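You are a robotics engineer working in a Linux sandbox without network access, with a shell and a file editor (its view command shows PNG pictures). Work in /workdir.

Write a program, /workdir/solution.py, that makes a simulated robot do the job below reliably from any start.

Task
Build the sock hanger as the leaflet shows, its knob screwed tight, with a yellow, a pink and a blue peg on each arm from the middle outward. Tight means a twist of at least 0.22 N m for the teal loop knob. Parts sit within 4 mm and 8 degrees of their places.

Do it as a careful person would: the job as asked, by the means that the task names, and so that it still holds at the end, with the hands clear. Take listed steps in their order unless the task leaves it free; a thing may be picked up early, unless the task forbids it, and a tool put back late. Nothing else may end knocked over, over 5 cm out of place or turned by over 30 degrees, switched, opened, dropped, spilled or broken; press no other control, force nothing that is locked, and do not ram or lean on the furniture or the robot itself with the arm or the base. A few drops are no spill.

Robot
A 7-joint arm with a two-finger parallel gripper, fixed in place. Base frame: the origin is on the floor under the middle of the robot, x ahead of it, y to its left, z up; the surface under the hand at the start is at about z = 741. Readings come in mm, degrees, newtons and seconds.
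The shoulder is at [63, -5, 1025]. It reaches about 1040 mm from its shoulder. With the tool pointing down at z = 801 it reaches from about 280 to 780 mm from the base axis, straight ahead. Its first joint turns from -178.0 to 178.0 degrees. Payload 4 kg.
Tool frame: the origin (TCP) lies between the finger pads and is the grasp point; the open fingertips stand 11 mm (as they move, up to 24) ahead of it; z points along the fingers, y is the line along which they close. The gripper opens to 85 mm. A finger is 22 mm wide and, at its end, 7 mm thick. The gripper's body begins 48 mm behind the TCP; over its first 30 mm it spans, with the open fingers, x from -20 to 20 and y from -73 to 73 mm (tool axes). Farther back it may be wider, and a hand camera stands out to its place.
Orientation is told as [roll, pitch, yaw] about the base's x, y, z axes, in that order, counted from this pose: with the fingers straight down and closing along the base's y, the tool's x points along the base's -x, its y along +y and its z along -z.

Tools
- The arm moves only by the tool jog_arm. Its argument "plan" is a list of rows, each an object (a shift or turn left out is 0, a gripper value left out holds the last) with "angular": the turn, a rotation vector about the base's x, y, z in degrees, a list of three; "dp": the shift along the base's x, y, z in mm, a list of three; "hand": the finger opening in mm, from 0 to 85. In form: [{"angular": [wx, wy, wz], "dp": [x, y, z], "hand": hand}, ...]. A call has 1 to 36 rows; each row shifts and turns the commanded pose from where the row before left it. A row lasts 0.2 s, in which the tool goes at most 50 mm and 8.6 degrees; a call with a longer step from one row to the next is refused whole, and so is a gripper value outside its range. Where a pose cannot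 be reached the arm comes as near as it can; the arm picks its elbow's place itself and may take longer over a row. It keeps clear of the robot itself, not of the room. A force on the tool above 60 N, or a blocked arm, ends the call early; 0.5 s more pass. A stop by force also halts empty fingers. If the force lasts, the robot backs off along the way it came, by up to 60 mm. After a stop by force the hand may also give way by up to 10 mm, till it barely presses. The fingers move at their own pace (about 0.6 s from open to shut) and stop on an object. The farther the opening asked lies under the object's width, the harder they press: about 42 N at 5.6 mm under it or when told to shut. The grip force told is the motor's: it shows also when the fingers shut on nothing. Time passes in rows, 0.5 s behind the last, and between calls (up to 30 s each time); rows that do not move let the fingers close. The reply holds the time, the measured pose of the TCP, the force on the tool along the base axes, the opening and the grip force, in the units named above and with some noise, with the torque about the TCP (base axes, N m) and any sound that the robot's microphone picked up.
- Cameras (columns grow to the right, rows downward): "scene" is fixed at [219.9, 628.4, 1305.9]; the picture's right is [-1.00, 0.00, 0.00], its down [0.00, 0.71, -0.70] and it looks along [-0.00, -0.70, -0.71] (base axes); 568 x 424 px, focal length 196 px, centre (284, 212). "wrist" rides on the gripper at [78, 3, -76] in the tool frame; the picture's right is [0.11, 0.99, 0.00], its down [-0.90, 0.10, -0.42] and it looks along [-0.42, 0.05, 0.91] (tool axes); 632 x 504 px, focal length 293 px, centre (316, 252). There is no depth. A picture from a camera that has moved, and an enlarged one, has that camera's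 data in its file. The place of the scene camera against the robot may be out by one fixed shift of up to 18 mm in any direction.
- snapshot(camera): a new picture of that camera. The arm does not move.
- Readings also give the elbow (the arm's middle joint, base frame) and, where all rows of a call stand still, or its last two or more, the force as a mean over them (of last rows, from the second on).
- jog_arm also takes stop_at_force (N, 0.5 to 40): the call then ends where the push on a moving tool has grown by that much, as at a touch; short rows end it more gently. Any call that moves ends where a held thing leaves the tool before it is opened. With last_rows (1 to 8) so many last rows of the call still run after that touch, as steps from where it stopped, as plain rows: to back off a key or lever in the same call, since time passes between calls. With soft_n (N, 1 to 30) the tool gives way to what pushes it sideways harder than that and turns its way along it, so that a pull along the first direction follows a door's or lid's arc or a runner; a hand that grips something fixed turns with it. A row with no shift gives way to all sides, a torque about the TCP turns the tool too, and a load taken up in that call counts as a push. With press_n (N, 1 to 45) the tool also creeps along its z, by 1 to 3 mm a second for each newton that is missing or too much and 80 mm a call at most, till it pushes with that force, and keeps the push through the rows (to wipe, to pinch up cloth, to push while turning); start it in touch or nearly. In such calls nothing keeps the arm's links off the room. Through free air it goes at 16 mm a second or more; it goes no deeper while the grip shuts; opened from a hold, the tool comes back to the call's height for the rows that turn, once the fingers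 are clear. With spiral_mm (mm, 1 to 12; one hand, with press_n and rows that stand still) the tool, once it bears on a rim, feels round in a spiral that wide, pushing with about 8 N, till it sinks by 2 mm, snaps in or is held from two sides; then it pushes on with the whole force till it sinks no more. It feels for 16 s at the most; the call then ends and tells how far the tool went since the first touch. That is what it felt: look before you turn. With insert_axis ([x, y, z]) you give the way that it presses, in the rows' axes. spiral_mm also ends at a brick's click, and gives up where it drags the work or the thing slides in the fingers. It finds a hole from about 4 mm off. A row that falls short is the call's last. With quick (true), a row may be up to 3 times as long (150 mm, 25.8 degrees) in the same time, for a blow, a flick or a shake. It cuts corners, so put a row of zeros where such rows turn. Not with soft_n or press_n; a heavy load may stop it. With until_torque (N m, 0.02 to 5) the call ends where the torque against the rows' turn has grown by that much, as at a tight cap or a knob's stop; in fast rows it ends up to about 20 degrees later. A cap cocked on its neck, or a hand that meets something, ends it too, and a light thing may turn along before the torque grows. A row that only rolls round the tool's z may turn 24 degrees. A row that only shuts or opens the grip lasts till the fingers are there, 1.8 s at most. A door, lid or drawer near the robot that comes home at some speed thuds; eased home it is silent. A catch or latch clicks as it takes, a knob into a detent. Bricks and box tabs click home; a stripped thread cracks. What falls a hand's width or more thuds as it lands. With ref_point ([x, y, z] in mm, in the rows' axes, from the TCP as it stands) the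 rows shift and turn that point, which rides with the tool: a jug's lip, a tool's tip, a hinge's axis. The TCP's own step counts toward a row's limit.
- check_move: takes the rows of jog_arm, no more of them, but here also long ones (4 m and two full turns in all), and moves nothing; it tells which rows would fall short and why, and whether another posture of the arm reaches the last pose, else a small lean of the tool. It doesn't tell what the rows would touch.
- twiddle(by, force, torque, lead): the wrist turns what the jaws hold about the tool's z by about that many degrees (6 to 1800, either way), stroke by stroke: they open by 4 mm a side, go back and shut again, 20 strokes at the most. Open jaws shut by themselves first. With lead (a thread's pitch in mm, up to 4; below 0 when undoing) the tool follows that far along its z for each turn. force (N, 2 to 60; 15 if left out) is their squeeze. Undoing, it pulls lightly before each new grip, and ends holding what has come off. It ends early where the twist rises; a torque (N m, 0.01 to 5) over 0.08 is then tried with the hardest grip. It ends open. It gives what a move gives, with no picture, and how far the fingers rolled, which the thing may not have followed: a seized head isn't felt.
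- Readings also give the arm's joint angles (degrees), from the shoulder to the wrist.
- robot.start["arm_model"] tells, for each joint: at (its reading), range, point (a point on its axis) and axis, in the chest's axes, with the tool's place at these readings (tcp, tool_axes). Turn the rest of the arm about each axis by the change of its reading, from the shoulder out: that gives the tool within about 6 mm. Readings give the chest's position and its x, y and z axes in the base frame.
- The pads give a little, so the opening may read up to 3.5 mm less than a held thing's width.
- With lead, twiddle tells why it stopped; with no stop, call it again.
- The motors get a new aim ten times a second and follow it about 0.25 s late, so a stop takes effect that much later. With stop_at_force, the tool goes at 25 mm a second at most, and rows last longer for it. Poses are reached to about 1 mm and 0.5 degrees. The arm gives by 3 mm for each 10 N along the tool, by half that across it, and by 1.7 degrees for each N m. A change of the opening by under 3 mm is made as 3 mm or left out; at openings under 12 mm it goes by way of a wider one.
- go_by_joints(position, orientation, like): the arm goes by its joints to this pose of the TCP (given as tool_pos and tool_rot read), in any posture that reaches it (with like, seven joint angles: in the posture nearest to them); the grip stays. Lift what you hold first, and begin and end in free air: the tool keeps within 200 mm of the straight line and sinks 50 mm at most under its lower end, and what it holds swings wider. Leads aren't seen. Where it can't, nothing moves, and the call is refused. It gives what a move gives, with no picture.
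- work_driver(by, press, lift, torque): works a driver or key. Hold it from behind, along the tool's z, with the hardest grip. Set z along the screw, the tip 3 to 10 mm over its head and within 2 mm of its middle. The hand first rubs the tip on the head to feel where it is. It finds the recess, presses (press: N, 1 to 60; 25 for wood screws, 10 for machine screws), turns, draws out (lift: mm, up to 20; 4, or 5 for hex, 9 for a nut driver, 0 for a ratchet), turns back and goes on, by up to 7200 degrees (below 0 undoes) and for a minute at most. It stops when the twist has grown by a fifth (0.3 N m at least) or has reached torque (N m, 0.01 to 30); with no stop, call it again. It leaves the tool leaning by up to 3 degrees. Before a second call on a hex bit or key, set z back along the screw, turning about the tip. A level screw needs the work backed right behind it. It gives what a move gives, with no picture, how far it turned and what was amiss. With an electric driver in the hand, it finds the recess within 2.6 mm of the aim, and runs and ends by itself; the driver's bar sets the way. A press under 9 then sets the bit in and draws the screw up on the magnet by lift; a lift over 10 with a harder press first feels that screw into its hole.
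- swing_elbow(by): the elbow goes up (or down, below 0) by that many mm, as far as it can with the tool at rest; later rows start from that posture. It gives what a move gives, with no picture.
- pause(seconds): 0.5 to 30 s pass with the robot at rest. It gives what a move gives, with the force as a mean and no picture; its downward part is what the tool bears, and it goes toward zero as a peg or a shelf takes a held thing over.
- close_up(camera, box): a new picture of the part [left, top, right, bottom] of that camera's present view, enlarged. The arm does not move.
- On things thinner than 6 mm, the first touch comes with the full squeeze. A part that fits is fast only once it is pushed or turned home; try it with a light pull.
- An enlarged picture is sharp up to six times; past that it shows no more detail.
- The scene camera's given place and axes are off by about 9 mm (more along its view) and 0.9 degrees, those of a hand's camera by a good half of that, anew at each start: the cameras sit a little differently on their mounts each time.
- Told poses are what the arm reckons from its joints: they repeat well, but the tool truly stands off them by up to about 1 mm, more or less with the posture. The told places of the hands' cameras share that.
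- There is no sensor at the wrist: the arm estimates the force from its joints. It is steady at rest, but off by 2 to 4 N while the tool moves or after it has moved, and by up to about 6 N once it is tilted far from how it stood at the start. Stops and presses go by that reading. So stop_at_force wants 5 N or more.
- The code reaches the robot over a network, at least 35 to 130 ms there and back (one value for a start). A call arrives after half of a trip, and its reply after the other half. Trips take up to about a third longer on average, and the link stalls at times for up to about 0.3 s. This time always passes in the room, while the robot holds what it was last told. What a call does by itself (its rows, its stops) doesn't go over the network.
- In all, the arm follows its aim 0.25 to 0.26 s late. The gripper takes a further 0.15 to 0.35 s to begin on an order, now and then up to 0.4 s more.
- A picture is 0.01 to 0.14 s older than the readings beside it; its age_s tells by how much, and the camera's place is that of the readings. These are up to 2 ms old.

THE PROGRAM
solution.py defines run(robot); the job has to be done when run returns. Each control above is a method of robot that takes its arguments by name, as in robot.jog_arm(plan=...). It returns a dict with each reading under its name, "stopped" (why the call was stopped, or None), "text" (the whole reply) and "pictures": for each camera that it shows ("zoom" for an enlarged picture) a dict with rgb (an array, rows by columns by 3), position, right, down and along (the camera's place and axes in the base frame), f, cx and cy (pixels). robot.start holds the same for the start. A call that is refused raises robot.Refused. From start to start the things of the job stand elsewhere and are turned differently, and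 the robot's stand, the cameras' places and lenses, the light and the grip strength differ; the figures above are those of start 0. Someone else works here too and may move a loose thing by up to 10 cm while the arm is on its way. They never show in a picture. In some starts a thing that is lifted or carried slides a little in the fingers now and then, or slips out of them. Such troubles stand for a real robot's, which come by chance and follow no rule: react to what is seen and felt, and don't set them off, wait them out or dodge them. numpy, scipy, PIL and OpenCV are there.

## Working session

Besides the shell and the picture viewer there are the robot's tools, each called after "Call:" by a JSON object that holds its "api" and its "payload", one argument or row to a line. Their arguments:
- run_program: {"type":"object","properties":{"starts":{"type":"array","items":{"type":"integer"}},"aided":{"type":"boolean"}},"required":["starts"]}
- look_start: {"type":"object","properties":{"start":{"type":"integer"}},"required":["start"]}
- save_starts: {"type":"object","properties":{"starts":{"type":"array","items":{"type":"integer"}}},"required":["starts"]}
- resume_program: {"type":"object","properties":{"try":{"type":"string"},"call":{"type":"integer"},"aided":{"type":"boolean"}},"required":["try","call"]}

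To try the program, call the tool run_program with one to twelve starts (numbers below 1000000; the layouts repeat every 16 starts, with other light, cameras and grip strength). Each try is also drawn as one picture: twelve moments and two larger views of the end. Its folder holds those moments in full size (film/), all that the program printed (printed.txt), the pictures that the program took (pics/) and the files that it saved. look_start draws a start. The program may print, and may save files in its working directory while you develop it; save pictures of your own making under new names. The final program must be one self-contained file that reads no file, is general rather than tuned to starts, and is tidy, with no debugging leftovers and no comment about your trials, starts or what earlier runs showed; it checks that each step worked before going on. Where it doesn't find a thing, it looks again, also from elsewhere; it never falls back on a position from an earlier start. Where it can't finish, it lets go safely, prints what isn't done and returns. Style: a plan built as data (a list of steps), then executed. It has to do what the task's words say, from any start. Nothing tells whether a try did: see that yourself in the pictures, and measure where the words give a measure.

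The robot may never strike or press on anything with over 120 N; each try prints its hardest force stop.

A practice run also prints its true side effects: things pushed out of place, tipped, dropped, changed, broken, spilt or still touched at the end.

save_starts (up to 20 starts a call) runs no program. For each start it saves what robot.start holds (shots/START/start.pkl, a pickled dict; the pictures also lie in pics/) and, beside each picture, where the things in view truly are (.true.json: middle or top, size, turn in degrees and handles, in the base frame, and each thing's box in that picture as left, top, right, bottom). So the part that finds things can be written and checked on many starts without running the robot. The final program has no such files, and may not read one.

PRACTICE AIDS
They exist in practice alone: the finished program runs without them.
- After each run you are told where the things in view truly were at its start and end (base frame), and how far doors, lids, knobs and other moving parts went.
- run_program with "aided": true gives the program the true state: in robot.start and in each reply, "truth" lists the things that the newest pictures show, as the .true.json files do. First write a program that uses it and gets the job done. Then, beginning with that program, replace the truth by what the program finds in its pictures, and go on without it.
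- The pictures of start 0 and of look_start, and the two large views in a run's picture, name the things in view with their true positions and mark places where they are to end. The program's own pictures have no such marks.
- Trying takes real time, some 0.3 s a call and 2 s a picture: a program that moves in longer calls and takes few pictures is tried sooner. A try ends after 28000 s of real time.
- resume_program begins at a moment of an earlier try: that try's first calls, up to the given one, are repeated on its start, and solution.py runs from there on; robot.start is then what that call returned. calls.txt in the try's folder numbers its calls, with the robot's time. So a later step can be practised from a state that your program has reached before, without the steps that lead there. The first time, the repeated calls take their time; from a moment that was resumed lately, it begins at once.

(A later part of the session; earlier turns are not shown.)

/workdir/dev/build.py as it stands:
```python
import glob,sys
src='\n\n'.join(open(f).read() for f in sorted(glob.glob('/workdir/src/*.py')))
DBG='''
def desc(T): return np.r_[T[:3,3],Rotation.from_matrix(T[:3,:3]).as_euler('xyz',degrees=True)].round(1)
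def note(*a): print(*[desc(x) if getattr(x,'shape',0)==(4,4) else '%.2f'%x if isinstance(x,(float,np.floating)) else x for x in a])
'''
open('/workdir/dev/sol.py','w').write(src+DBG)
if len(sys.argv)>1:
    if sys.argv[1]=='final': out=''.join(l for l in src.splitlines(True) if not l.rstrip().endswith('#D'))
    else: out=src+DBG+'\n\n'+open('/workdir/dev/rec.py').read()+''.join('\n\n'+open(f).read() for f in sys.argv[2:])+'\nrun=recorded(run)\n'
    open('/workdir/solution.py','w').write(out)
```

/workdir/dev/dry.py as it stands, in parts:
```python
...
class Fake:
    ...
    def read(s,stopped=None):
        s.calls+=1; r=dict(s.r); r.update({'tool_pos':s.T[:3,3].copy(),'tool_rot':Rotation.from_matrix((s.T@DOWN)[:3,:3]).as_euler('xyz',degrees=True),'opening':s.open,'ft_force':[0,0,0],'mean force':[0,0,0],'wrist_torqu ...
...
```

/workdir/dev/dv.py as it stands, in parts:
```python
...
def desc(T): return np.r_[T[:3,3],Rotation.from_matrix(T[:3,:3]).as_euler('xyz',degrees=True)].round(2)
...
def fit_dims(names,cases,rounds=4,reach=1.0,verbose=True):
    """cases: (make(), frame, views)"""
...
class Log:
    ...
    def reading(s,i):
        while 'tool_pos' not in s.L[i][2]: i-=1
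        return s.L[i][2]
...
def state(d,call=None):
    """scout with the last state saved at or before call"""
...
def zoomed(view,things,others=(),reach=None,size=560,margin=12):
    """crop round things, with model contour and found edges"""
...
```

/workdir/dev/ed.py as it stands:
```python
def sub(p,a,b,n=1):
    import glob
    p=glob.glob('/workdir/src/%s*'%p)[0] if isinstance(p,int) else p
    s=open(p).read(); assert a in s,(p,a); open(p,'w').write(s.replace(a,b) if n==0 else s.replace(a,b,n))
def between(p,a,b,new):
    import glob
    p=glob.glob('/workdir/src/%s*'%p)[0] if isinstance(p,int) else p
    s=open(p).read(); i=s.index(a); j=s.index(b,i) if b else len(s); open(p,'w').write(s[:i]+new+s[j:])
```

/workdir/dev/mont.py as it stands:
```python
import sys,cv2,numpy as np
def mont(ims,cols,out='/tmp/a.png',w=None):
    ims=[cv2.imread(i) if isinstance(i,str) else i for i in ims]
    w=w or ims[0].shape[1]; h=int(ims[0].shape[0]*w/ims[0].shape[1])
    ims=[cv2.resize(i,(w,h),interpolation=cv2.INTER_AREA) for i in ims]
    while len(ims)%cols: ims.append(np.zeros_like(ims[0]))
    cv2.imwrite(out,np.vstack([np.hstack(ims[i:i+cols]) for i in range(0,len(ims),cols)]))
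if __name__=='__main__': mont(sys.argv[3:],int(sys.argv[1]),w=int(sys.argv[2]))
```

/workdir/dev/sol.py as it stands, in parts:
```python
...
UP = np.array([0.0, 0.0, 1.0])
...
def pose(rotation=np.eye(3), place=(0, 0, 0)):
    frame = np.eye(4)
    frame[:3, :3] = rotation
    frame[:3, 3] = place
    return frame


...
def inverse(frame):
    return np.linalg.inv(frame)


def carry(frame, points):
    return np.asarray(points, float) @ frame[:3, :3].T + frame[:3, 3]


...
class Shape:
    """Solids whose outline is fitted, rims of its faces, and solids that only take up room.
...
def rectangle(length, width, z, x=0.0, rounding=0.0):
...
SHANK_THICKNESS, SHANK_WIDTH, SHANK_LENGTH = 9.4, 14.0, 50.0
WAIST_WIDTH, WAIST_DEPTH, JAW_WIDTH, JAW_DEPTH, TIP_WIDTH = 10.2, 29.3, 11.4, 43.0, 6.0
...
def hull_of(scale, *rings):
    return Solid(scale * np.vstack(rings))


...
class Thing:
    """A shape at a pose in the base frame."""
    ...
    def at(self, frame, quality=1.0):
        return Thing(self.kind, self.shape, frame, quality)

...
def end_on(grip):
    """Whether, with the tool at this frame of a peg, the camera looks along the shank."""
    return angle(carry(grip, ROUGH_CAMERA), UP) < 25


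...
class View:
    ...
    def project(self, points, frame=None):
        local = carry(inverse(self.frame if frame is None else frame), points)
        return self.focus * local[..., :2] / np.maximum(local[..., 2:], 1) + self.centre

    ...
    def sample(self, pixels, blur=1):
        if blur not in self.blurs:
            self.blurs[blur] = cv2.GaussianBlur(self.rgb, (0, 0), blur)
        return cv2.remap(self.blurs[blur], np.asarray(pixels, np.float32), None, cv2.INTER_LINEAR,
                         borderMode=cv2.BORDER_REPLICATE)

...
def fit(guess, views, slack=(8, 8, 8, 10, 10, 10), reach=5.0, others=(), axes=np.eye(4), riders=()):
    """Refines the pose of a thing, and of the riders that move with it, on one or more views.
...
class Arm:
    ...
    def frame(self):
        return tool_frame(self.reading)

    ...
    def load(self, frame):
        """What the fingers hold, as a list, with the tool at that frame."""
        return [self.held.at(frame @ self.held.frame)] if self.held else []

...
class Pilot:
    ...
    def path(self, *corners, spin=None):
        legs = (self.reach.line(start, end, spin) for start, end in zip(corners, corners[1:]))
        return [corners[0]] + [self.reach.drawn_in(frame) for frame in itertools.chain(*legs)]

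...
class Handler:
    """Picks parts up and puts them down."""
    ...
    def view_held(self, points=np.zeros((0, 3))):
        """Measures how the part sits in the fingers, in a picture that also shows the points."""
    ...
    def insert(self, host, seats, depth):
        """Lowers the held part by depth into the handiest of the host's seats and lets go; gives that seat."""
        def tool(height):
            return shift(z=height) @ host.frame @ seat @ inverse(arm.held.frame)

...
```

```bash
cd /workdir && cat src/10_shapes.py; cat dev/t35.py | head -30
```

```text
# ---------------------------------------------------------------- shapes

ROOMY = 25.0


class Solid:
    """The convex hull of some points."""

    def __init__(self, points):
        self.hull = hull = ConvexHull(points)
        self.points = hull.points[hull.vertices]
        self.planes = hull.equations[np.unique(hull.equations.round(3), axis=0, return_index=True)[1]]
        self.middle = (self.points.min(0) + self.points.max(0)) / 2
        self.radius = np.linalg.norm(self.points - self.middle, axis=1).max()

    def creases(self):
        """The two ends of every edge."""
        hull = self.hull
        for face, corner in np.argwhere(hull.neighbors > np.arange(len(hull.neighbors))[:, None]):
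            if hull.equations[face, :3] @ hull.equations[hull.neighbors[face, corner], :3] < 0.999:
                yield hull.points[np.delete(hull.simplices[face], corner)]

    def distance(self, points):
        """A lower bound of each point's distance; negative inside."""
        return (points @ self.planes[:, :3].T + self.planes[:, 3]).max(1)

    def crossed(self, eye, points, margin, beyond=1.0):
        """Which sight lines from the eye to the points pass through the solid grown by margin."""
        rays = points - eye
        aside = np.linalg.norm(np.cross(unit(rays), self.middle - eye), axis=1)
        near = aside < self.radius + 2 * abs(margin)
        if near.any():
            room = margin - self.planes[:, :3] @ eye - self.planes[:, 3]
            speed = rays[near] @ self.planes[:, :3].T + 1e-12
            enter = np.where(speed < 0, room / speed, 0).max(1)
            leave = np.where(speed > 0, room / speed, beyond).min(1)
            near[near] = np.maximum(enter, 0) < np.minimum(leave, beyond)
        return near


@dataclass
class Rim:
    """A sharp border, given anticlockwise about z, of a face that looks along +z or -z."""
    corners: np.ndarray
    facing: int = 1
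    hole: bool = True


@dataclass
class Shape:
    """Solids whose outline is fitted, rims of its faces, and solids that only take up room.

    If distinct, each solid's outline also counts where another of them lies behind it.
    """
    colour: str
    solids: list
    rims: list = field(default_factory=list)
    extras: list = field(default_factory=list)
    distinct: bool = False

    @property
    def bulk(self):
        return self.solids + self.extras

    def points(self):
        return np.vstack([solid.points for solid in self.solids])

    def middle(self):
        return (self.points.min(0) + self.points.max(0)) / 2

    def wire(self):
        """Points along all edges."""
        return thinned(np.vstack([solid.points for solid in self.bulk]
                                 + [np.linspace(a, b, int(np.linalg.norm(b - a) / 4) + 2)
                                    for solid in self.bulk for a, b in solid.creases()]), 4)

    def core(self):
        """Points well inside."""
        return thinned(np.vstack([0.25 * solid.middle + 0.75 * np.linspace(a, b, 9)
                                  for solid in self.solids for a, b in solid.creases()]), 4)

    def bounds(self):
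        return self.wire.min(0), self.wire.max(0)

    def case(self):
        return box(*zip(*self.bounds))

    def distance(self, points):
        """How near the nearest of the points comes, up to ROOMY; negative inside."""
        low, high = self.bounds
        points = points[np.all((points > low - ROOMY) & (points < high + ROOMY), axis=1)]
        return min([ROOMY] + [solid.distance(points).min() for solid in self.bulk if len(points)])


def thinned(points, spacing):
    return points[np.unique((points / spacing).round(), axis=0, return_index=True)[1]]


def circle(radius, z, count=32):
    around = np.linspace(0, 2 * np.pi, count, endpoint=False)
    return np.c_[radius * np.cos(around), radius * np.sin(around), np.full(count, z)]


def rectangle(length, width, z, x=0.0, rounding=0.0):
    corners = []
    for quarter, (sx, sy) in enumerate(((1, 1), (-1, 1), (-1, -1), (1, -1))):
        for a in np.radians(90 * quarter + np.linspace(0, 90, 4 if rounding else 1)):
            corners.append((x + sx * (length / 2 - rounding) + rounding * np.cos(a),
                            sy * (width / 2 - rounding) + rounding * np.sin(a), z))
    return np.array(corners)


def box(xs, ys, zs):
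    return Solid(np.array(list(itertools.product(xs, ys, zs)), float))


HUB_RADIUS, HUB_DEPTH, HUB_HEIGHT = 38.27, 27.2, 159.8
FOOT_RADIUS, FOOT_HEIGHT, POLE_RADIUS = 72.3, 11.1, 13.0
STUD_RADIUS, STUD_HEIGHT = 3.0, 34.3
SOCKET_OFFSET, SOCKET_LENGTH, SOCKET_WIDTH = 23.1, 14.37, 16.31
BAR_START, BAR_END, BAR_WIDTH, BAR_HEIGHT, BAR_ROUNDING = -9.1, 144.9, 25.1, 11.4, 4.8
BAR_MIDDLE = (BAR_START + BAR_END) / 2
TENON_LENGTH, TENON_WIDTH, TENON_DEPTH, TENON_CHAMFER = 13.5, 15.4, 23.1, 1.9
SLOT_FIRST, SLOT_PITCH, SLOT_LENGTH, SLOT_WIDTH = 49.25, 38.65, 10.9, 15.7
COVER_RADIUS, COVER_HEIGHT, COVER_HOLE = 27.5, 8.5, 5.55
KNOB_RADIUS, KNOB_HEIGHT, KNOB_CHAMFER, KNOB_LEAD_IN = 16.4, 21.0, 1.8, 8.0
LOOP_RADIUS, LOOP_WIRE, LOOP_HEIGHT = 11.4, 2.85, 30.8
HEAD_THICKNESS, HEAD_WIDTH, HEAD_HEIGHT, HEAD_ROUNDING = 11.55, 24.1, 13.5, 2.0
SHANK_THICKNESS, SHANK_WIDTH, SHANK_LENGTH = 9.4, 14.0, 50.0
WAIST_WIDTH, WAIST_DEPTH, JAW_WIDTH, JAW_DEPTH, TIP_WIDTH = 10.2, 29.3, 11.4, 43.0, 6.0
MAT_LENGTH, MAT_WIDTH, MAT_BORDER, MAT_HEIGHT = 246.0, 198.0, 4.0, 10.0
WALL_NEAR, WALL_FAR, WALL_WIDTH, WALL_HEIGHT = -84.6, 26.0, 7.5, 26.5
RAIL_PITCH, RAIL_WIDTH, RAIL_HEIGHT, PEG_PITCH = 81.8, 27.0, 57.6, 48.4
LEAFLET_WIDTH, LEAFLET_HEIGHT, LEAFLET_LEAN = 430.0, 305.0, 30.0


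def hull_of(scale, *rings):
    return Solid(scale * np.vstack(rings))


def stand_shape(scale):
    socket = scale * rectangle(SOCKET_LENGTH, SOCKET_WIDTH, 0, SOCKET_OFFSET)
    return Shape(
        "white",
        [hull_of(scale, circle(HUB_RADIUS, 0, 48), circle(HUB_RADIUS, -HUB_DEPTH, 48))],
        [Rim(carry(turn(z=90 * side), socket)) for side in range(4)],
        [hull_of(scale, circle(STUD_RADIUS + 1, 0.5, 8), circle(STUD_RADIUS + 1, STUD_HEIGHT, 8)),
         hull_of(scale, circle(POLE_RADIUS, -HUB_DEPTH - 1, 8), circle(POLE_RADIUS, -HUB_HEIGHT, 8))])


def foot_shape(scale):
    return Shape("white", [hull_of(scale, circle(FOOT_RADIUS, FOOT_HEIGHT, 48), circle(FOOT_RADIUS - 9, 0, 12))])


def arm_shape(scale):
    bar = [rectangle(BAR_END - BAR_START, BAR_WIDTH, z, BAR_MIDDLE, BAR_ROUNDING) for z in (0, BAR_HEIGHT)]
    tenon = [rectangle(TENON_LENGTH - 2 * cut, TENON_WIDTH - 2 * cut, z)
             for cut, z in ((0, 1), (0, TENON_CHAMFER - TENON_DEPTH), (TENON_CHAMFER, -TENON_DEPTH))]
    slots = [Rim(scale * rectangle(SLOT_LENGTH, SLOT_WIDTH, z, SLOT_FIRST + SLOT_PITCH * slot), facing)
             for slot in range(3) for z, facing in ((BAR_HEIGHT, 1), (0, -1))]
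    return Shape("teal", [hull_of(scale, *bar), hull_of(scale, *tenon)],
                 slots + [Rim(scale * bar[1], hole=False)])


def cover_shape(scale):
    disc = [circle(COVER_RADIUS, z, 48) for z in (0, COVER_HEIGHT)]
    return Shape("white", [hull_of(scale, *disc)],
                 [Rim(scale * circle(COVER_HOLE, COVER_HEIGHT, 16)), Rim(scale * disc[1], hole=False)])


def knob_shape(scale):
    body = hull_of(scale, circle(KNOB_RADIUS, 0), circle(KNOB_RADIUS, KNOB_HEIGHT - KNOB_CHAMFER),
                   circle(KNOB_RADIUS - KNOB_CHAMFER, KNOB_HEIGHT))
    wire = circle(LOOP_WIRE, 0, 10) + (LOOP_RADIUS, 0, 0)
    cuts = [carry(shift(z=LOOP_HEIGHT) @ turn(y=a), wire) for a in range(0, 361, 20)]
    return Shape("teal", [body] + [hull_of(scale, *pair) for pair in zip(cuts, cuts[1:])])


def peg_shape(scale, colour):
    head = []
    for a in np.radians((0, 30, 60, 85)):
        inset, rise = HEAD_ROUNDING * (1 - np.cos(a)), HEAD_ROUNDING * (1 - np.sin(a))
        head += [rectangle(HEAD_THICKNESS - 2 * inset, HEAD_WIDTH - 2 * inset, z, 0, HEAD_ROUNDING - inset)
                 for z in (rise, HEAD_HEIGHT - rise)]
    neck, waist, jaw, tip = (rectangle(SHANK_THICKNESS, width, -depth) for width, depth in (
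        (SHANK_WIDTH, -1), (WAIST_WIDTH, WAIST_DEPTH), (JAW_WIDTH, JAW_DEPTH), (TIP_WIDTH, SHANK_LENGTH)))
    return Shape(colour, [hull_of(scale, *head), hull_of(scale, neck, waist - UP / 2),
                          hull_of(scale, waist + UP / 2, jaw, tip)], distinct=True)


def mat_shape(scale, bars, width, height):
    """A dark mat on its board, with wooden bars across it."""
    def block(length, breadth, x, low, high):
        return hull_of(scale, rectangle(length, breadth, low, x), rectangle(length, breadth, high, x))

    return Shape("dark", [block(MAT_LENGTH, MAT_WIDTH, 0, -0.1, 0)],
                 [Rim(scale * rectangle(width, MAT_WIDTH, height, x)) for x in bars],
                 [block(width - 0.4, MAT_WIDTH - 0.4, x, 0, height - 0.2) for x in bars]
                 + [block(MAT_LENGTH + 2 * MAT_BORDER, MAT_WIDTH + 2 * MAT_BORDER, 0, -MAT_HEIGHT, -0.3)])


def tray_shape(scale):
    return mat_shape(scale, (WALL_NEAR, WALL_FAR), WALL_WIDTH, WALL_HEIGHT)


def rack_shape(scale):
    return mat_shape(scale, (-RAIL_PITCH, 0, RAIL_PITCH), RAIL_WIDTH, RAIL_HEIGHT)


def leaflet_shape():
    """A board that leans back toward +x."""
    board = box((0, 2), (-LEAFLET_WIDTH / 2, LEAFLET_WIDTH / 2), (0, LEAFLET_HEIGHT))
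    return Shape("white", [Solid(carry(turn(y=LEAFLET_LEAN), board.points))])


@dataclass(eq=False)
class Thing:
    """A shape at a pose in the base frame."""
    kind: str
    shape: Shape
    frame: np.ndarray
    quality: float = 1.0

    @property
    def middle(self):
        return carry(self.frame, self.shape.middle)

    @property
    def points(self):
        return carry(self.frame, self.shape.points)

    @property
    def bottom(self):
        return carry(self.frame, self.shape.wire)[:, 2].min()

    @property
    def radius(self):
        return np.linalg.norm(self.shape.points - self.shape.middle, axis=1).max()

    def at(self, frame, quality=1.0):
        return Thing(self.kind, self.shape, frame, quality)

    def clearance(self, other):
        cases = self.shape.case, other.shape.case
        apart = carry(self.frame, cases[0].middle) - carry(other.frame, cases[1].middle)
        if apart @ apart > (cases[0].radius + cases[1].radius + ROOMY) ** 2:
            return ROOMY
        relative = inverse(self.frame) @ other.frame
        corners = carry(relative, other.shape.case.points)
        low, high = self.shape.bounds
        if max(*(low - corners.max(0)), *(corners.min(0) - high)) > ROOMY:
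            return ROOMY
        return min(self.shape.distance(carry(relative, other.shape.wire)),
                   other.shape.distance(carry(inverse(relative), self.shape.wire)))

    def hides(self, eye, points, margin, beyond=1.0):
        back = inverse(self.frame)
        eye, points = carry(back, eye), carry(back, points)
        hidden = self.shape.case.crossed(eye, points, 2 * margin, beyond)
        if hidden.any():
            hidden[hidden] = np.any([solid.crossed(eye, points[hidden], margin, beyond) for solid in self.shape.bulk], 0)
        return hidden


def best(things):
    return max(things, key=lambda thing: thing.quality)


def fingertip(opening):
    """How far the fingertips stand ahead of the TCP; they swing on a parallel linkage."""
    return np.sqrt(57.2 ** 2 - (min(opening, 85) / 2 - 5.5) ** 2) - 33.2


@functools.cache
def finger_shape(opening):
    half, tip = opening / 2, fingertip(opening)
    solids = []
    for side in (-1, 1):
        link = [(x, side * y, z) for x in (-19, 19)
                for y, z in ((half + 2, tip - 46), (half + 28, tip - 46), (half / 4 + 64, -72), (5, -70))]
        solids += [box((-11, 11), (side * half, side * (half + 7)), (tip - 38, tip)),
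                   box((-8, 8), (side * (half + 6), side * (half + 14)), (tip - 50, tip - 7)),
                   Solid(np.array(link))]
    return Shape("black", solids)


@functools.cache
def hand_shape(opening):
    """The fingers and, with room to spare, the gripper's body, the wrist and the cameras."""
    body = [box((-23, 23), (-48, 48), (-80, -46)), hull_of(1, circle(52, -72, 12), circle(58, -365, 12)),
            box((-68, -30), (-24, 24), (-120, -64)), box((56, 110), (-26, 26), (-118, -60)),
            box((40, 88), (-54, 54), (-176, -119))]
    return Shape("black", finger_shape(opening).solids, extras=body)


def hand_at(frame, opening):
    return Thing("hand", hand_shape(round(min(opening, 85))), frame)
# view_held on all logged 'held' pictures of pegs
from dv import *
import re,time
def fr(s):
    p=np.array(s.split(),float); return pose(Rotation.from_euler('xyz',p[3:],degrees=True).as_matrix(),p[:3])
for st in sys.argv[1:]:
    d='/workdir/runs/019_start%s'%st; txt=open(d+'/out.txt').read()
    for m in re.finditer(r'\[(\d+)\] take ([a-z ]+) \[([^\]]*)\] grip \[([^\]]*)\] (\S+).*?\[(\d+)\]   held \[([^\]]*)\] (\S+)',txt,re.S):
        c,i=int(m[1]),int(m[6])
        if i-c>25 or (os.environ.get("C") and str(i) not in os.environ["C"].split()): continue
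        S=state(d,c); sc=S.scene; arm=S.arm; arm.reading=S.L.reading(i); kind=m[2]
        sc.loose.remove(min(sc.loose,key=lambda t:np.linalg.norm(t.frame[:3,3]-fr(m[3])[:3,3])))
        arm.held=Thing(kind,sc.kinds[kind].shape,inverse(fr(m[4])))
        def look(*a):
            v=S.v(i); v.blockers+=arm.load(v.tool); return v
        arm.look=look; out=[]; sol.note=lambda *a:out.append(a); H=Handler(S); H.view_held()
        print(st,i,kind,'old',m[7],m[8],'new',desc(out[0][1]).round(1),'%.2f'%out[0][2],out[0][4])
        if os.environ.get('C'): v=S.v(i); cv2.imwrite('/tmp/m.png',zoomed(v,arm.load(v.tool),reach=1))
```

```bash
cd /workdir && cat > dev/t40.py <<'EOF'
# first in-hand measure per take, by grip
import re,glob,sys,numpy as np,collections
G=collections.defaultdict(list)
for d in sorted(sum((glob.glob('/workdir/runs/%s_start*'%r) for r in sys.argv[2:]),[])):
    txt=open(d+'/out.txt').read()
    for blk in re.split(r'(?=\[\d+\] take )',txt)[1:]:
        m=re.match(r'\[(\d+)\] take ([a-z ]+) \[([^\]]*)\] grip \[([^\]]*)\] (\S+)',blk); h=re.findall(r'\[(\d+)\]   held \[([^\]]*)\] (\S+)',blk)
        if not h or sys.argv[1] not in m[2]: continue
        g=np.array(m[4].split(),float); 
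        G[(round(float(m[5])/12),)+tuple(np.round([abs(g[3]),g[4],g[2]/5]).astype(int))].append((d.split('/')[-1],h[0][0],m[2],np.array(h[0][1].split(),float),float(h[0][2]),blk.count('stir')))
np.set_printoptions(suppress=True,precision=1,linewidth=200)
for k,v in sorted(G.items()):
    D=np.array([x[3] for x in v]); print(tuple(map(int,k)),len(v),'rms',np.sqrt((D**2).mean(0)),'q',np.round(np.percentile([x[4] for x in v],[0,50]),2).tolist(),'stirs',sum(x[5]>0 for x in v))
    for x in v:
        if abs(x[3]).max()>2.2 or x[5]: print('      ',*x)
EOF
python3 dev/t40.py peg 020 019
```

```text
(1, 180, -24, 6) 1 rms [0.1 2.4 3.4 9.5 0.1 0.1] q [0.91, 0.91] stirs 0
       019_start13 375 yellow peg [-0.1  2.4 -3.4  9.5 -0.1  0.1] 0.91 0
(1, 180, -12, 6) 12 rms [0.2 0.8 0.6 0.4 0.4 0.1] q [0.64, 0.84] stirs 0
(1, 180, 0, 5) 80 rms [0.3 0.7 0.3 0.5 0.3 0.1] q [0.69, 0.89] stirs 2
       020_start4 667 blue peg [ 0.5 -0.8 -0.3  1.  -0.  -0. ] 0.97 4
       020_start4 741 blue peg [ 0.5 -0.8 -0.3  1.1 -0.  -0. ] 0.88 4
(1, 180, 12, 6) 6 rms [0.3 0.7 0.5 0.7 0.5 0.2] q [0.79, 0.9] stirs 0
(1, 180, 24, 6) 3 rms [0.3 0.3 0.5 0.7 0.6 0.3] q [0.94, 0.97] stirs 0
(1, 180, 35, 6) 1 rms [0.6 0.8 0.  0.2 0.4 0.1] q [0.9, 0.9] stirs 0
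(2, 180, -35, 6) 1 rms [ 2.2  0.1  1.6  0.3 11.5  0.4] q [1.0, 1.0] stirs 0
       019_start15 749 blue peg [  2.2  -0.1  -1.6  -0.3 -11.5   0.4] 1.0 0
(2, 180, -24, 6) 2 rms [0.8 0.5 0.3 0.2 0.1 0.1] q [0.66, 0.68] stirs 0
(2, 180, -12, 6) 2 rms [0.1 0.2 0.1 0.5 0.2 0.1] q [0.61, 0.64] stirs 0
(2, 180, 12, 6) 1 rms [0.1 0.3 0.  0.6 0.4 0.4] q [0.7, 0.7] stirs 0
(2, 180, 24, 6) 3 rms [2.4 0.2 0.8 0.6 2.4 0.3] q [0.58, 0.66] stirs 1
       020_start2 792 blue peg [ 4.1 -0.2 -1.3 -0.1  4.1  0. ] 0.66 4
```

```bash
cd /workdir && cat > dev/t41.py <<'EOF'
# held pictures: prior pose and fit
from dv import *
import re
def fr(s):
    p=np.array(s.split(),float); return pose(Rotation.from_euler('xyz',p[3:],degrees=True).as_matrix(),p[:3])
def held_cases(d,only=None,kind=''):
    d='/workdir/runs/'+d; txt=open(d+'/out.txt').read()
    for blk in re.split(r'(?=\[\d+\] take )',txt)[1:]:
        m=re.match(r'\[(\d+)\] take ([a-z ]+) \[([^\]]*)\] grip \[([^\]]*)\] (\S+)',blk); h=re.findall(r'\[(\d+)\]   held \[([^\]]*)\] (\S+)',blk)
        if not h or kind not in m[2] or (only and not any(int(x[0]) in only for x in h)): continue
        S=state(d,int(m[1])); sc=S.scene; sc.loose.remove(min(sc.loose,key=lambda t:np.linalg.norm(t.frame[:3,3]-fr(m[3])[:3,3])))
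        S.arm.held=Thing(m[2],sc.kinds[m[2]].shape,inverse(fr(m[4]))); S.width=float(m[5])
        yield S,[(int(a),b,c) for a,b,c in h]
def run_held(S,i,**k):
    arm=S.arm; arm.reading=S.L.reading(i)
    def look(*a):
        v=S.v(i); v.blockers+=arm.load(v.tool); return v
    arm.look=look; out=[]; sol.note=lambda *a:out.append(a); Handler(S).view_held(**k); return out[0]
if __name__=='__main__':
    ims=[]
    for a in sys.argv[1:]:
        d,i=a.split(':'); i=int(i)
        for S,h in held_cases(d,[i]):
            v=S.v(i); ims.append(zoomed(v,S.arm.load(v.tool),reach=1.5,size=640)); o=run_held(S,i); print(desc(o[1]),o[2]); ims.append(zoomed(v,[S.arm.held.at(v.tool@S.arm.held.frame,o[2])],reach=.6,size=640))
    mont(ims,2,'/tmp/m.png',640)
EOF
python3 dev/t41.py 020_start2:792 020_start6:495
```

```text
[ 4.14  0.1  -1.27 -0.04  3.59 -0.01] 0.6498696
[-0.24  0.72  0.11 -0.54 -1.11  0.24] 0.58953905
```

View /tmp/m.png

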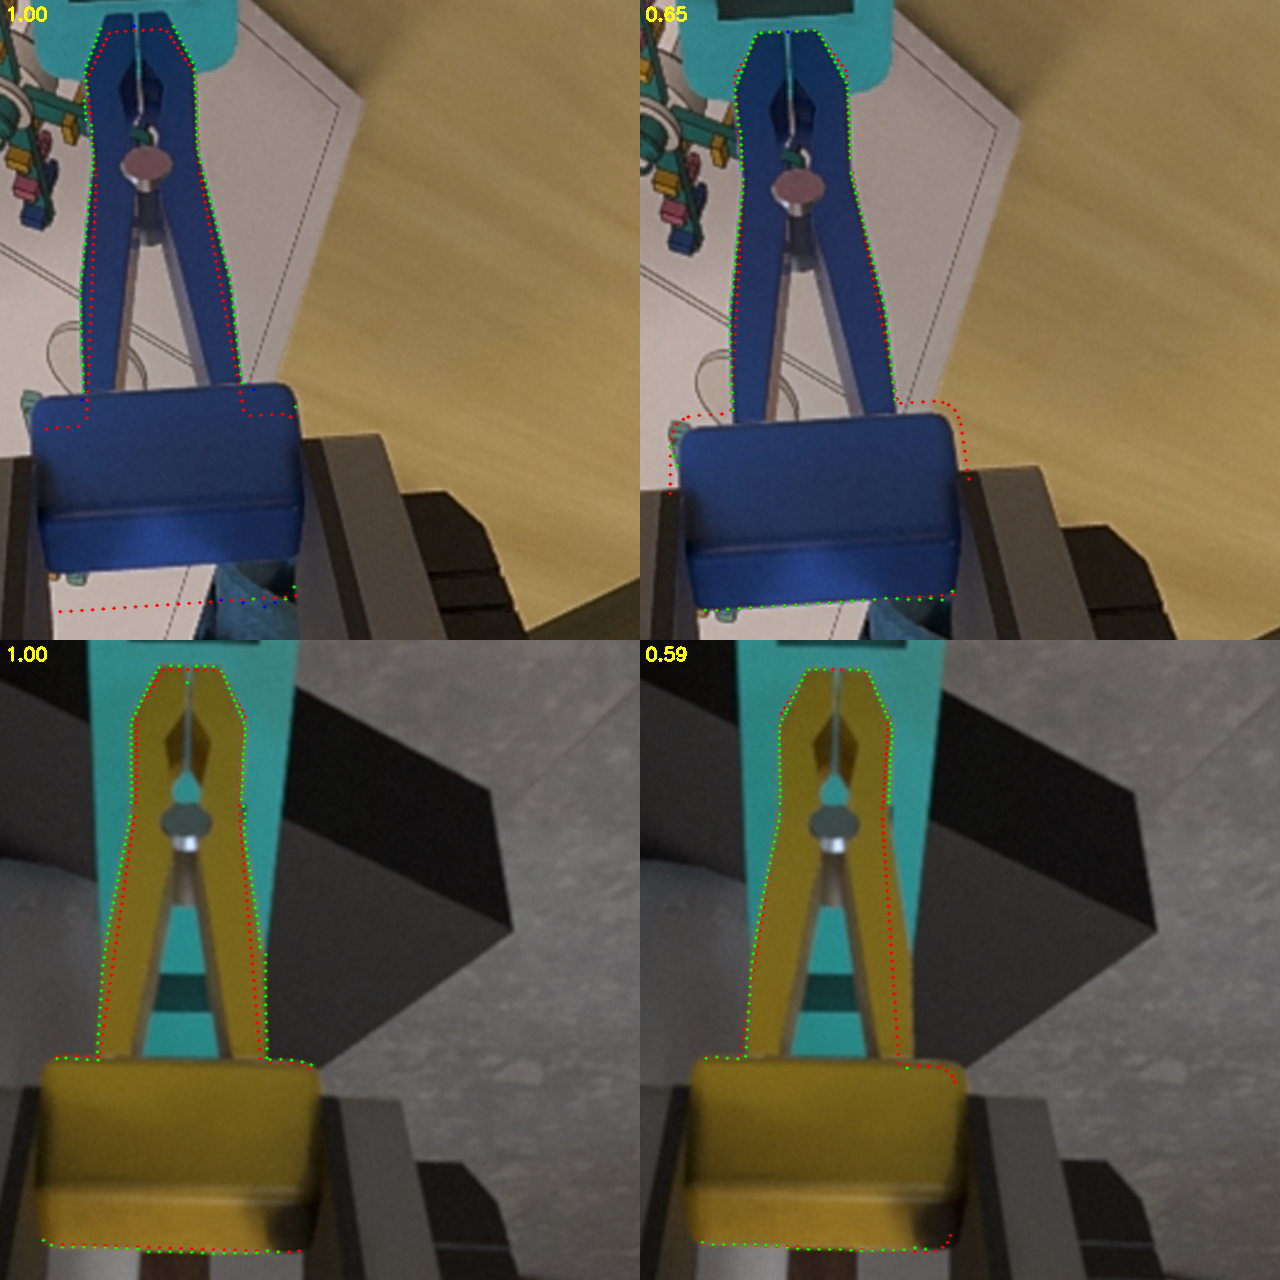

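```bash
cd /workdir && cat > /tmp/e.py <<'EOF'
import sys; sys.path.insert(0,'dev')
from ed import *
sub(10,'SHANK_THICKNESS, SHANK_WIDTH, SHANK_LENGTH = 9.4, 14.0, 50.0','SHANK_THICKNESS, SHANK_WIDTH, SHANK_LENGTH, NECK_LENGTH = 9.4, 14.8, 50.0, 14.0')
sub(10,'''    neck, waist, jaw, tip = (rectangle(SHANK_THICKNESS, width, -depth) for width, depth in (
        (SHANK_WIDTH, -1), (WAIST_WIDTH, WAIST_DEPTH), (JAW_WIDTH, JAW_DEPTH), (TIP_WIDTH, SHANK_LENGTH)))
    return Shape(colour, [hull_of(scale, *head), hull_of(scale, neck, waist - UP / 2),''','''    root, neck, waist, jaw, tip = (rectangle(SHANK_THICKNESS, width, -depth) for width, depth in (
        (SHANK_WIDTH, -1), (SHANK_WIDTH, NECK_LENGTH), (WAIST_WIDTH, WAIST_DEPTH), (JAW_WIDTH, JAW_DEPTH),
        (TIP_WIDTH, SHANK_LENGTH)))
    return Shape(colour, [hull_of(scale, *head), hull_of(scale, root, neck, waist - UP / 2),''')
EOF
python3 /tmp/e.py; cat > dev/t42.py <<'EOF'
from t41 import *
cases=[];pri=[]
for d in sorted(glob.glob('/workdir/runs/020_*')+glob.glob('/workdir/runs/019_*')):
    for S,h in held_cases(os.path.basename(d),kind='peg'):
        if S.width>20 or np.random.rand()<.1:
            v=S.v(h[0][0]); t=S.arm.load(v.tool)[0]; t2=fit(t,[v],reach=4)
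            print(d[-12:],h[0][0],round(S.width),desc(inverse(t.frame)@t2.frame),'%.2f'%t2.quality)
            if t2.quality>.7 and not end_on(inverse(S.arm.held.frame)): cases.append((functools.partial(peg_shape,S.scene.scale,t.shape.colour),t2.frame,[v])); pri.append(t.frame)
out=fit_dims(['SHANK_WIDTH','NECK_LENGTH','WAIST_WIDTH','WAIST_DEPTH','JAW_WIDTH','JAW_DEPTH','TIP_WIDTH'],cases,rounds=5)
for t,p in zip(out,pri): print(desc(inverse(p)@t.frame),'%.2f'%t.quality)
mont([zoomed(c[2][0],[t],reach=.6,size=400) for c,t in zip(cases,out)][:8],4,'/tmp/m.png',400)
EOF
python3 dev/t42.py
```

```text
/019_start15 472 24 [ 1.04  0.28 -2.71 -0.06  0.59 -0.1 ] 0.79
/019_start15 616 24 [ 0.25  0.3  -3.17 -0.5   0.22  0.22] 0.84
/019_start15 749 24 [ 0.16 -0.13 -0.78 -0.33  0.33  0.4 ] 0.87
s/019_start3 428 24 [ 3.51 -0.37 -2.79  0.25  1.33  0.83] 0.86
s/019_start3 553 11 [-0.22  0.09  0.24  0.12 -0.45 -0.44] 0.94
s/019_start3 654 11 [-0.16 -0.42  0.27 -0.14 -0.23 -0.53] 0.95
s/019_start3 685 24 [ 0.83 -0.4  -1.31 -0.01  0.38  0.13] 0.80
s/019_start8 641 12 [-0.09 -1.    0.05 -0.38  0.52  0.36] 0.95
s/019_start9 393 12 [ 0.63  1.2   0.93  0.02 -0.05  0.26] 0.88
s/019_start9 591 12 [-0.23 -0.1  -0.44  0.05  0.07  1.88] 0.95
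s/020_start0 393 12 [ 0.06  1.4  -0.61 -0.96  0.08  0.84] 0.93
s/020_start2 658 23 [ 2.05  0.19 -4.26  0.08  0.82  0.16] 0.74
s/020_start2 792 23 [-2.33  0.02 -4.73  0.17 -0.75 -1.75] 0.92
s/020_start4 337 12 [ 0.17  0.86 -1.07 -0.46  0.62  0.4 ] 0.98
s/020_start4 512 12 [ 0.34  0.99 -1.22  1.06  0.66 -0.06] 0.95
s/020_start4 586 24 [-4.53  0.48 -1.72  0.07 -2.98 -2.92] 0.90Traceback (most recent call last):
  File "/workdir/dev/t42.py", line 4, in <module>
    for S,h in held_cases(os.path.basename(d),kind='peg'):
               ~~~~~~~~~~^^^^^^^^^^^^^^^^^^^^^^^^^^^^^^^^
  File "/workdir/dev/t41.py", line 11, in held_cases
    S=state(d,int(m[1])); sc=S.scene; sc.loose.remove(min(sc.loose,key=lambda t:np.linalg.norm(t.frame[:3,3]-fr(m[3])[:3,3])))
  File "/workdir/dev/dv.py", line 92, in state
    ns=sorted(int(os.path.basename(f)[5:-4]) for f in glob.glob(d+'/state[0-9]*.pkl')); n=max(k for k in ns if call is None or k<=call)
                                                                                          ~~~^^^^^^^^^^^^^^^^^^^^^^^^^^^^^^^^^^^^^^^^^^
ValueError: max() iterable argument is empty
```

View /tmp/m.png

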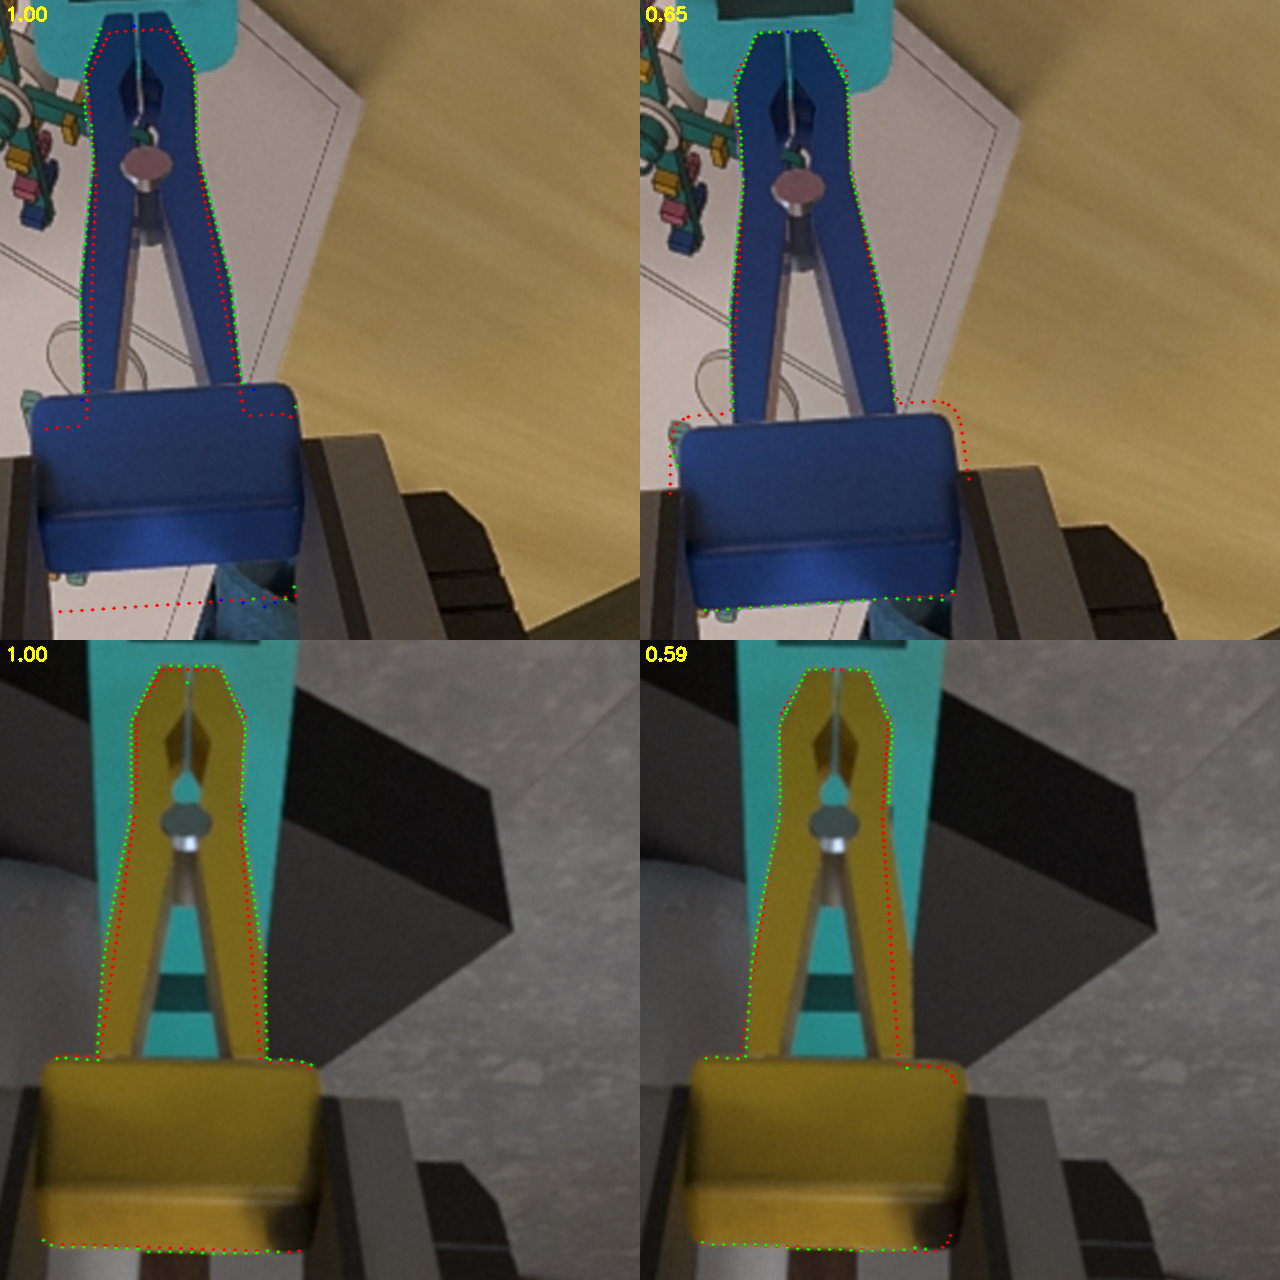

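```bash
cd /workdir && sed -i 's/        if not h or kind not in m\[2\] or/        if not h or not any(int(os.path.basename(f)[5:-4])<=int(m[1]) for f in glob.glob(d+"\/state[0-9]*.pkl")) or kind not in m[2] or/' dev/t41.py && cat > dev/t42.py <<'EOF'
from t41 import *
ims=[]
for d in sorted(glob.glob('/workdir/runs/020_*')+glob.glob('/workdir/runs/019_*')):
    for S,h in held_cases(os.path.basename(d),kind='peg'):
        if 20<S.width<26 and not end_on(inverse(S.arm.held.frame)):
            v=S.v(h[0][0]); t=S.arm.load(v.tool)[0]; s=S.scene.scale
            t2=fit(t,[v],(1,1,1,1.5,1,.5),4); print(d[-12:],h[0][0],desc(inverse(t.frame)@t2.frame),'%.2f'%t2.quality)
            eye=carry(inverse(t2.frame),v.eye); x=np.sign(eye[0])*SHANK_THICKNESS/2
            Y,Z=np.meshgrid(np.arange(-14,14,1/12),np.arange(15,-53,-1/12)); P=carry(t2.frame,s*np.stack([0*Y+x,Y,Z],-1))
            im=np.clip(v.sample(v.project(P),.5)[:,:,::-1]*1.3,0,255).astype(np.uint8).copy()
            pts=[(SHANK_WIDTH,0),(SHANK_WIDTH,NECK_LENGTH),(WAIST_WIDTH,WAIST_DEPTH),(JAW_WIDTH,JAW_DEPTH),(TIP_WIDTH,SHANK_LENGTH)]
            poly=np.array([((14+w/2)*12,(15+z)*12) for w,z in pts]+[((14-w/2)*12,(15+z)*12) for w,z in pts[::-1]]).round().astype(np.int32)
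            cv2.polylines(im,[poly],True,(0,0,255),1); ims.append(im)
cv2.imwrite('/tmp/m.png',np.hstack(ims[:6]))
EOF
python3 dev/t42.py
```

```text
s/019_start3 428 [ 0.6  -0.58 -0.68  0.49 -0.36  0.17] 0.80
s/019_start3 685 [ 0.18 -0.43 -0.23 -0.08  0.02  0.1 ] 0.75
s/020_start2 658 [ 0.06  0.37 -0.6  -0.11 -0.26 -0.01] 0.70
s/020_start2 792 [ 0.4  -0.29 -0.62  0.56 -0.9  -0.03] 0.54
s/020_start4 586 [-0.6   0.03 -0.14  0.39  0.25 -0.17] 0.75
s/020_start6 495 [-0.33 -0.17 -0.02  0.45 -1.   -0.1 ] 0.77
```

View /tmp/m.png

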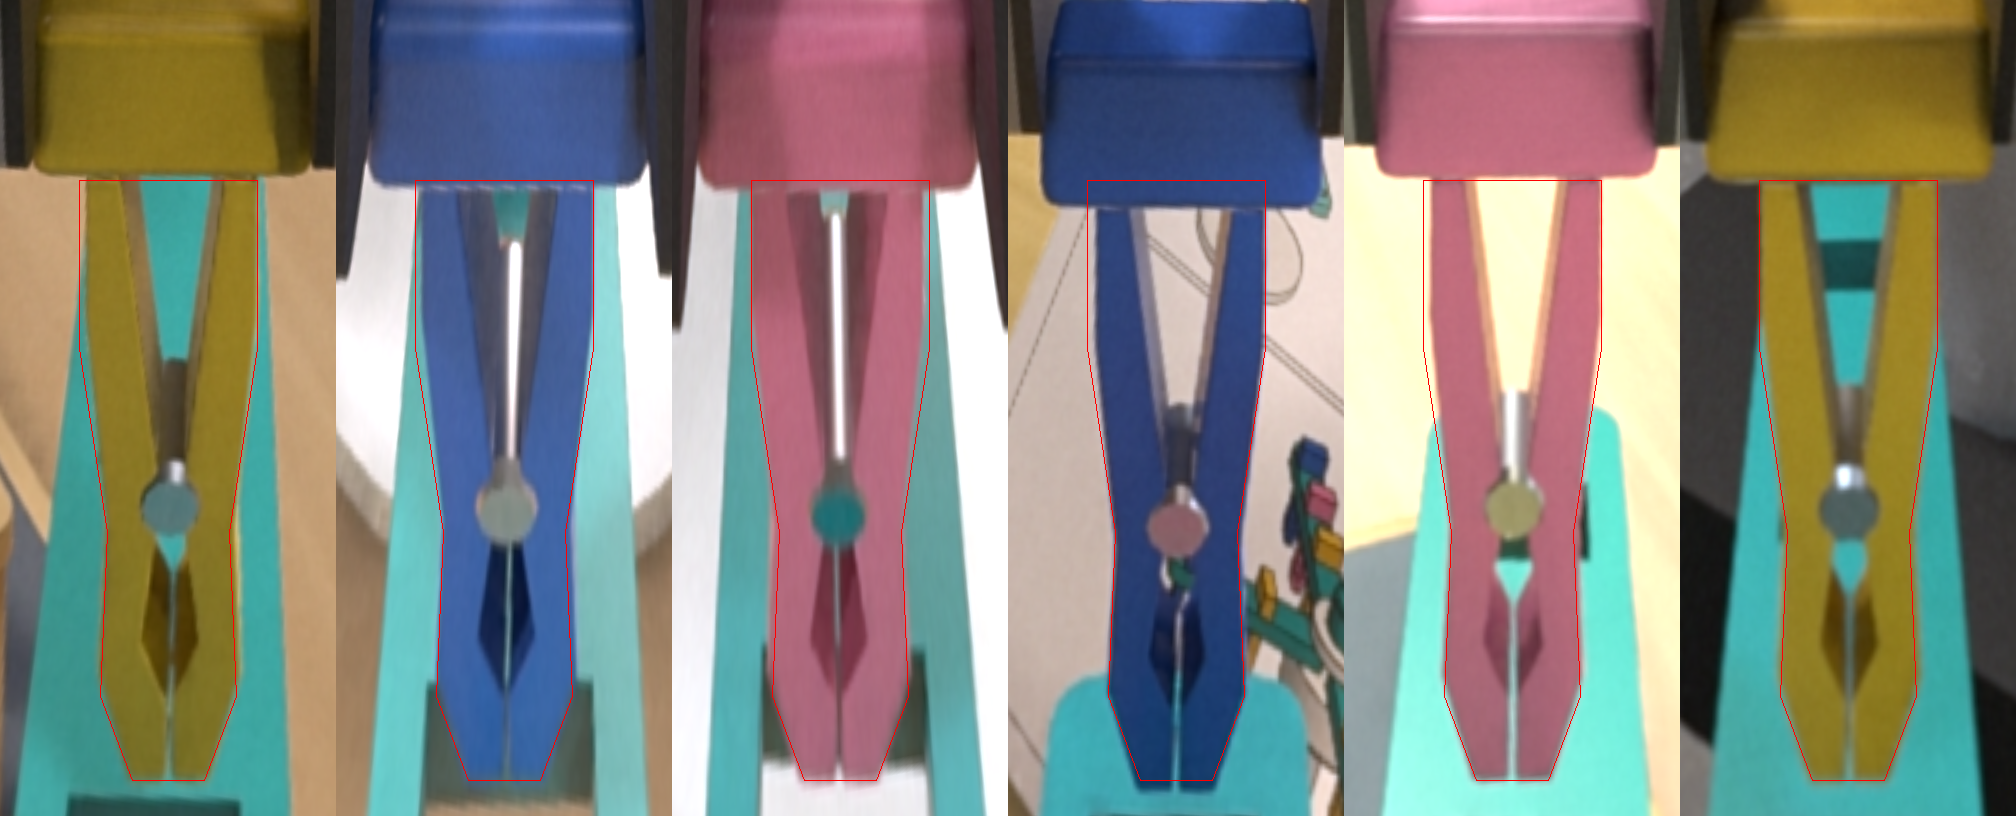

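```bash
cd /workdir && sed -i 's/9.4, 14.8, 50.0, 14.0/9.4, 14.2, 50.0, 12.0/; s/= 10.2, 29.3, 11.4, 43.0, 6.0/= 10.7, 27.5, 11.4, 42.3, 5.5/' src/10_shapes.py && cat > dev/t43.py <<'EOF'
from t41 import *
import dv
cases=[];pri=[]
for d in sorted(glob.glob('/workdir/runs/020_*')+glob.glob('/workdir/runs/019_*')):
    for S,h in held_cases(os.path.basename(d),kind='peg'):
        if 20<S.width<26 and not end_on(inverse(S.arm.held.frame)):
            v=S.v(h[0][0]); t=S.arm.load(v.tool)[0]; t2=fit(t,[v],(3,1,3,1.5,3,.5),4); print(d[-12:],h[0][0],desc(inverse(t.frame)@t2.frame),'%.2f'%t2.quality)
            cases.append((functools.partial(peg_shape,S.scene.scale,t.shape.colour),t2.frame,[v])); pri.append(t.frame)
dv.fit=lambda t,v,reach: fit(t,v,(.1,.5,.1,.5,.2,.1),reach)
out=fit_dims(['SHANK_WIDTH','NECK_LENGTH','WAIST_WIDTH','WAIST_DEPTH','JAW_WIDTH','JAW_DEPTH','TIP_WIDTH'],cases,rounds=5)
for t,p in zip(out,pri): print(desc(inverse(p)@t.frame),'%.2f'%t.quality)
EOF
python3 dev/t43.py
```

```text
s/019_start3 428 [ 0.67 -0.3  -0.75  0.15 -0.15  0.  ] 0.98
s/019_start3 685 [ 0.35 -0.18 -0.54 -0.27  0.24 -0.05] 0.97
s/020_start2 658 [-0.06  0.09 -0.4   0.16 -0.23  0.1 ] 0.91
s/020_start2 792 [-0.94  0.06 -3.97 -0.03  0.07 -0.07] 0.98
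s/020_start4 586 [-0.4   0.29 -0.06  0.06  0.27  0.11] 0.96
s/020_start6 495 [ 1.67 -0.13  1.08  0.5   0.23  0.08] 0.95
SHANK_WIDTH=14.33(0.05), NECK_LENGTH=11.26(0.33), WAIST_WIDTH=10.64(0.07), WAIST_DEPTH=28.26(0.40), JAW_WIDTH=11.71(0.07), JAW_DEPTH=41.41(0.18), TIP_WIDTH=6.49(0.11) | med 0.018
[ 0.88 -0.32 -0.88  0.18 -0.21 -0.  ] 0.99
[ 0.4  -0.19 -0.59 -0.25  0.12 -0.06] 0.95
[ 0.    0.1  -0.49  0.14 -0.25  0.12] 0.99
[-1.1   0.04 -4.06  0.03  0.05 -0.07] 1.00
[-0.66  0.29 -0.17  0.01  0.24  0.15] 0.98
[ 1.64 -0.16  1.11  0.52  0.27  0.1 ] 0.96
```

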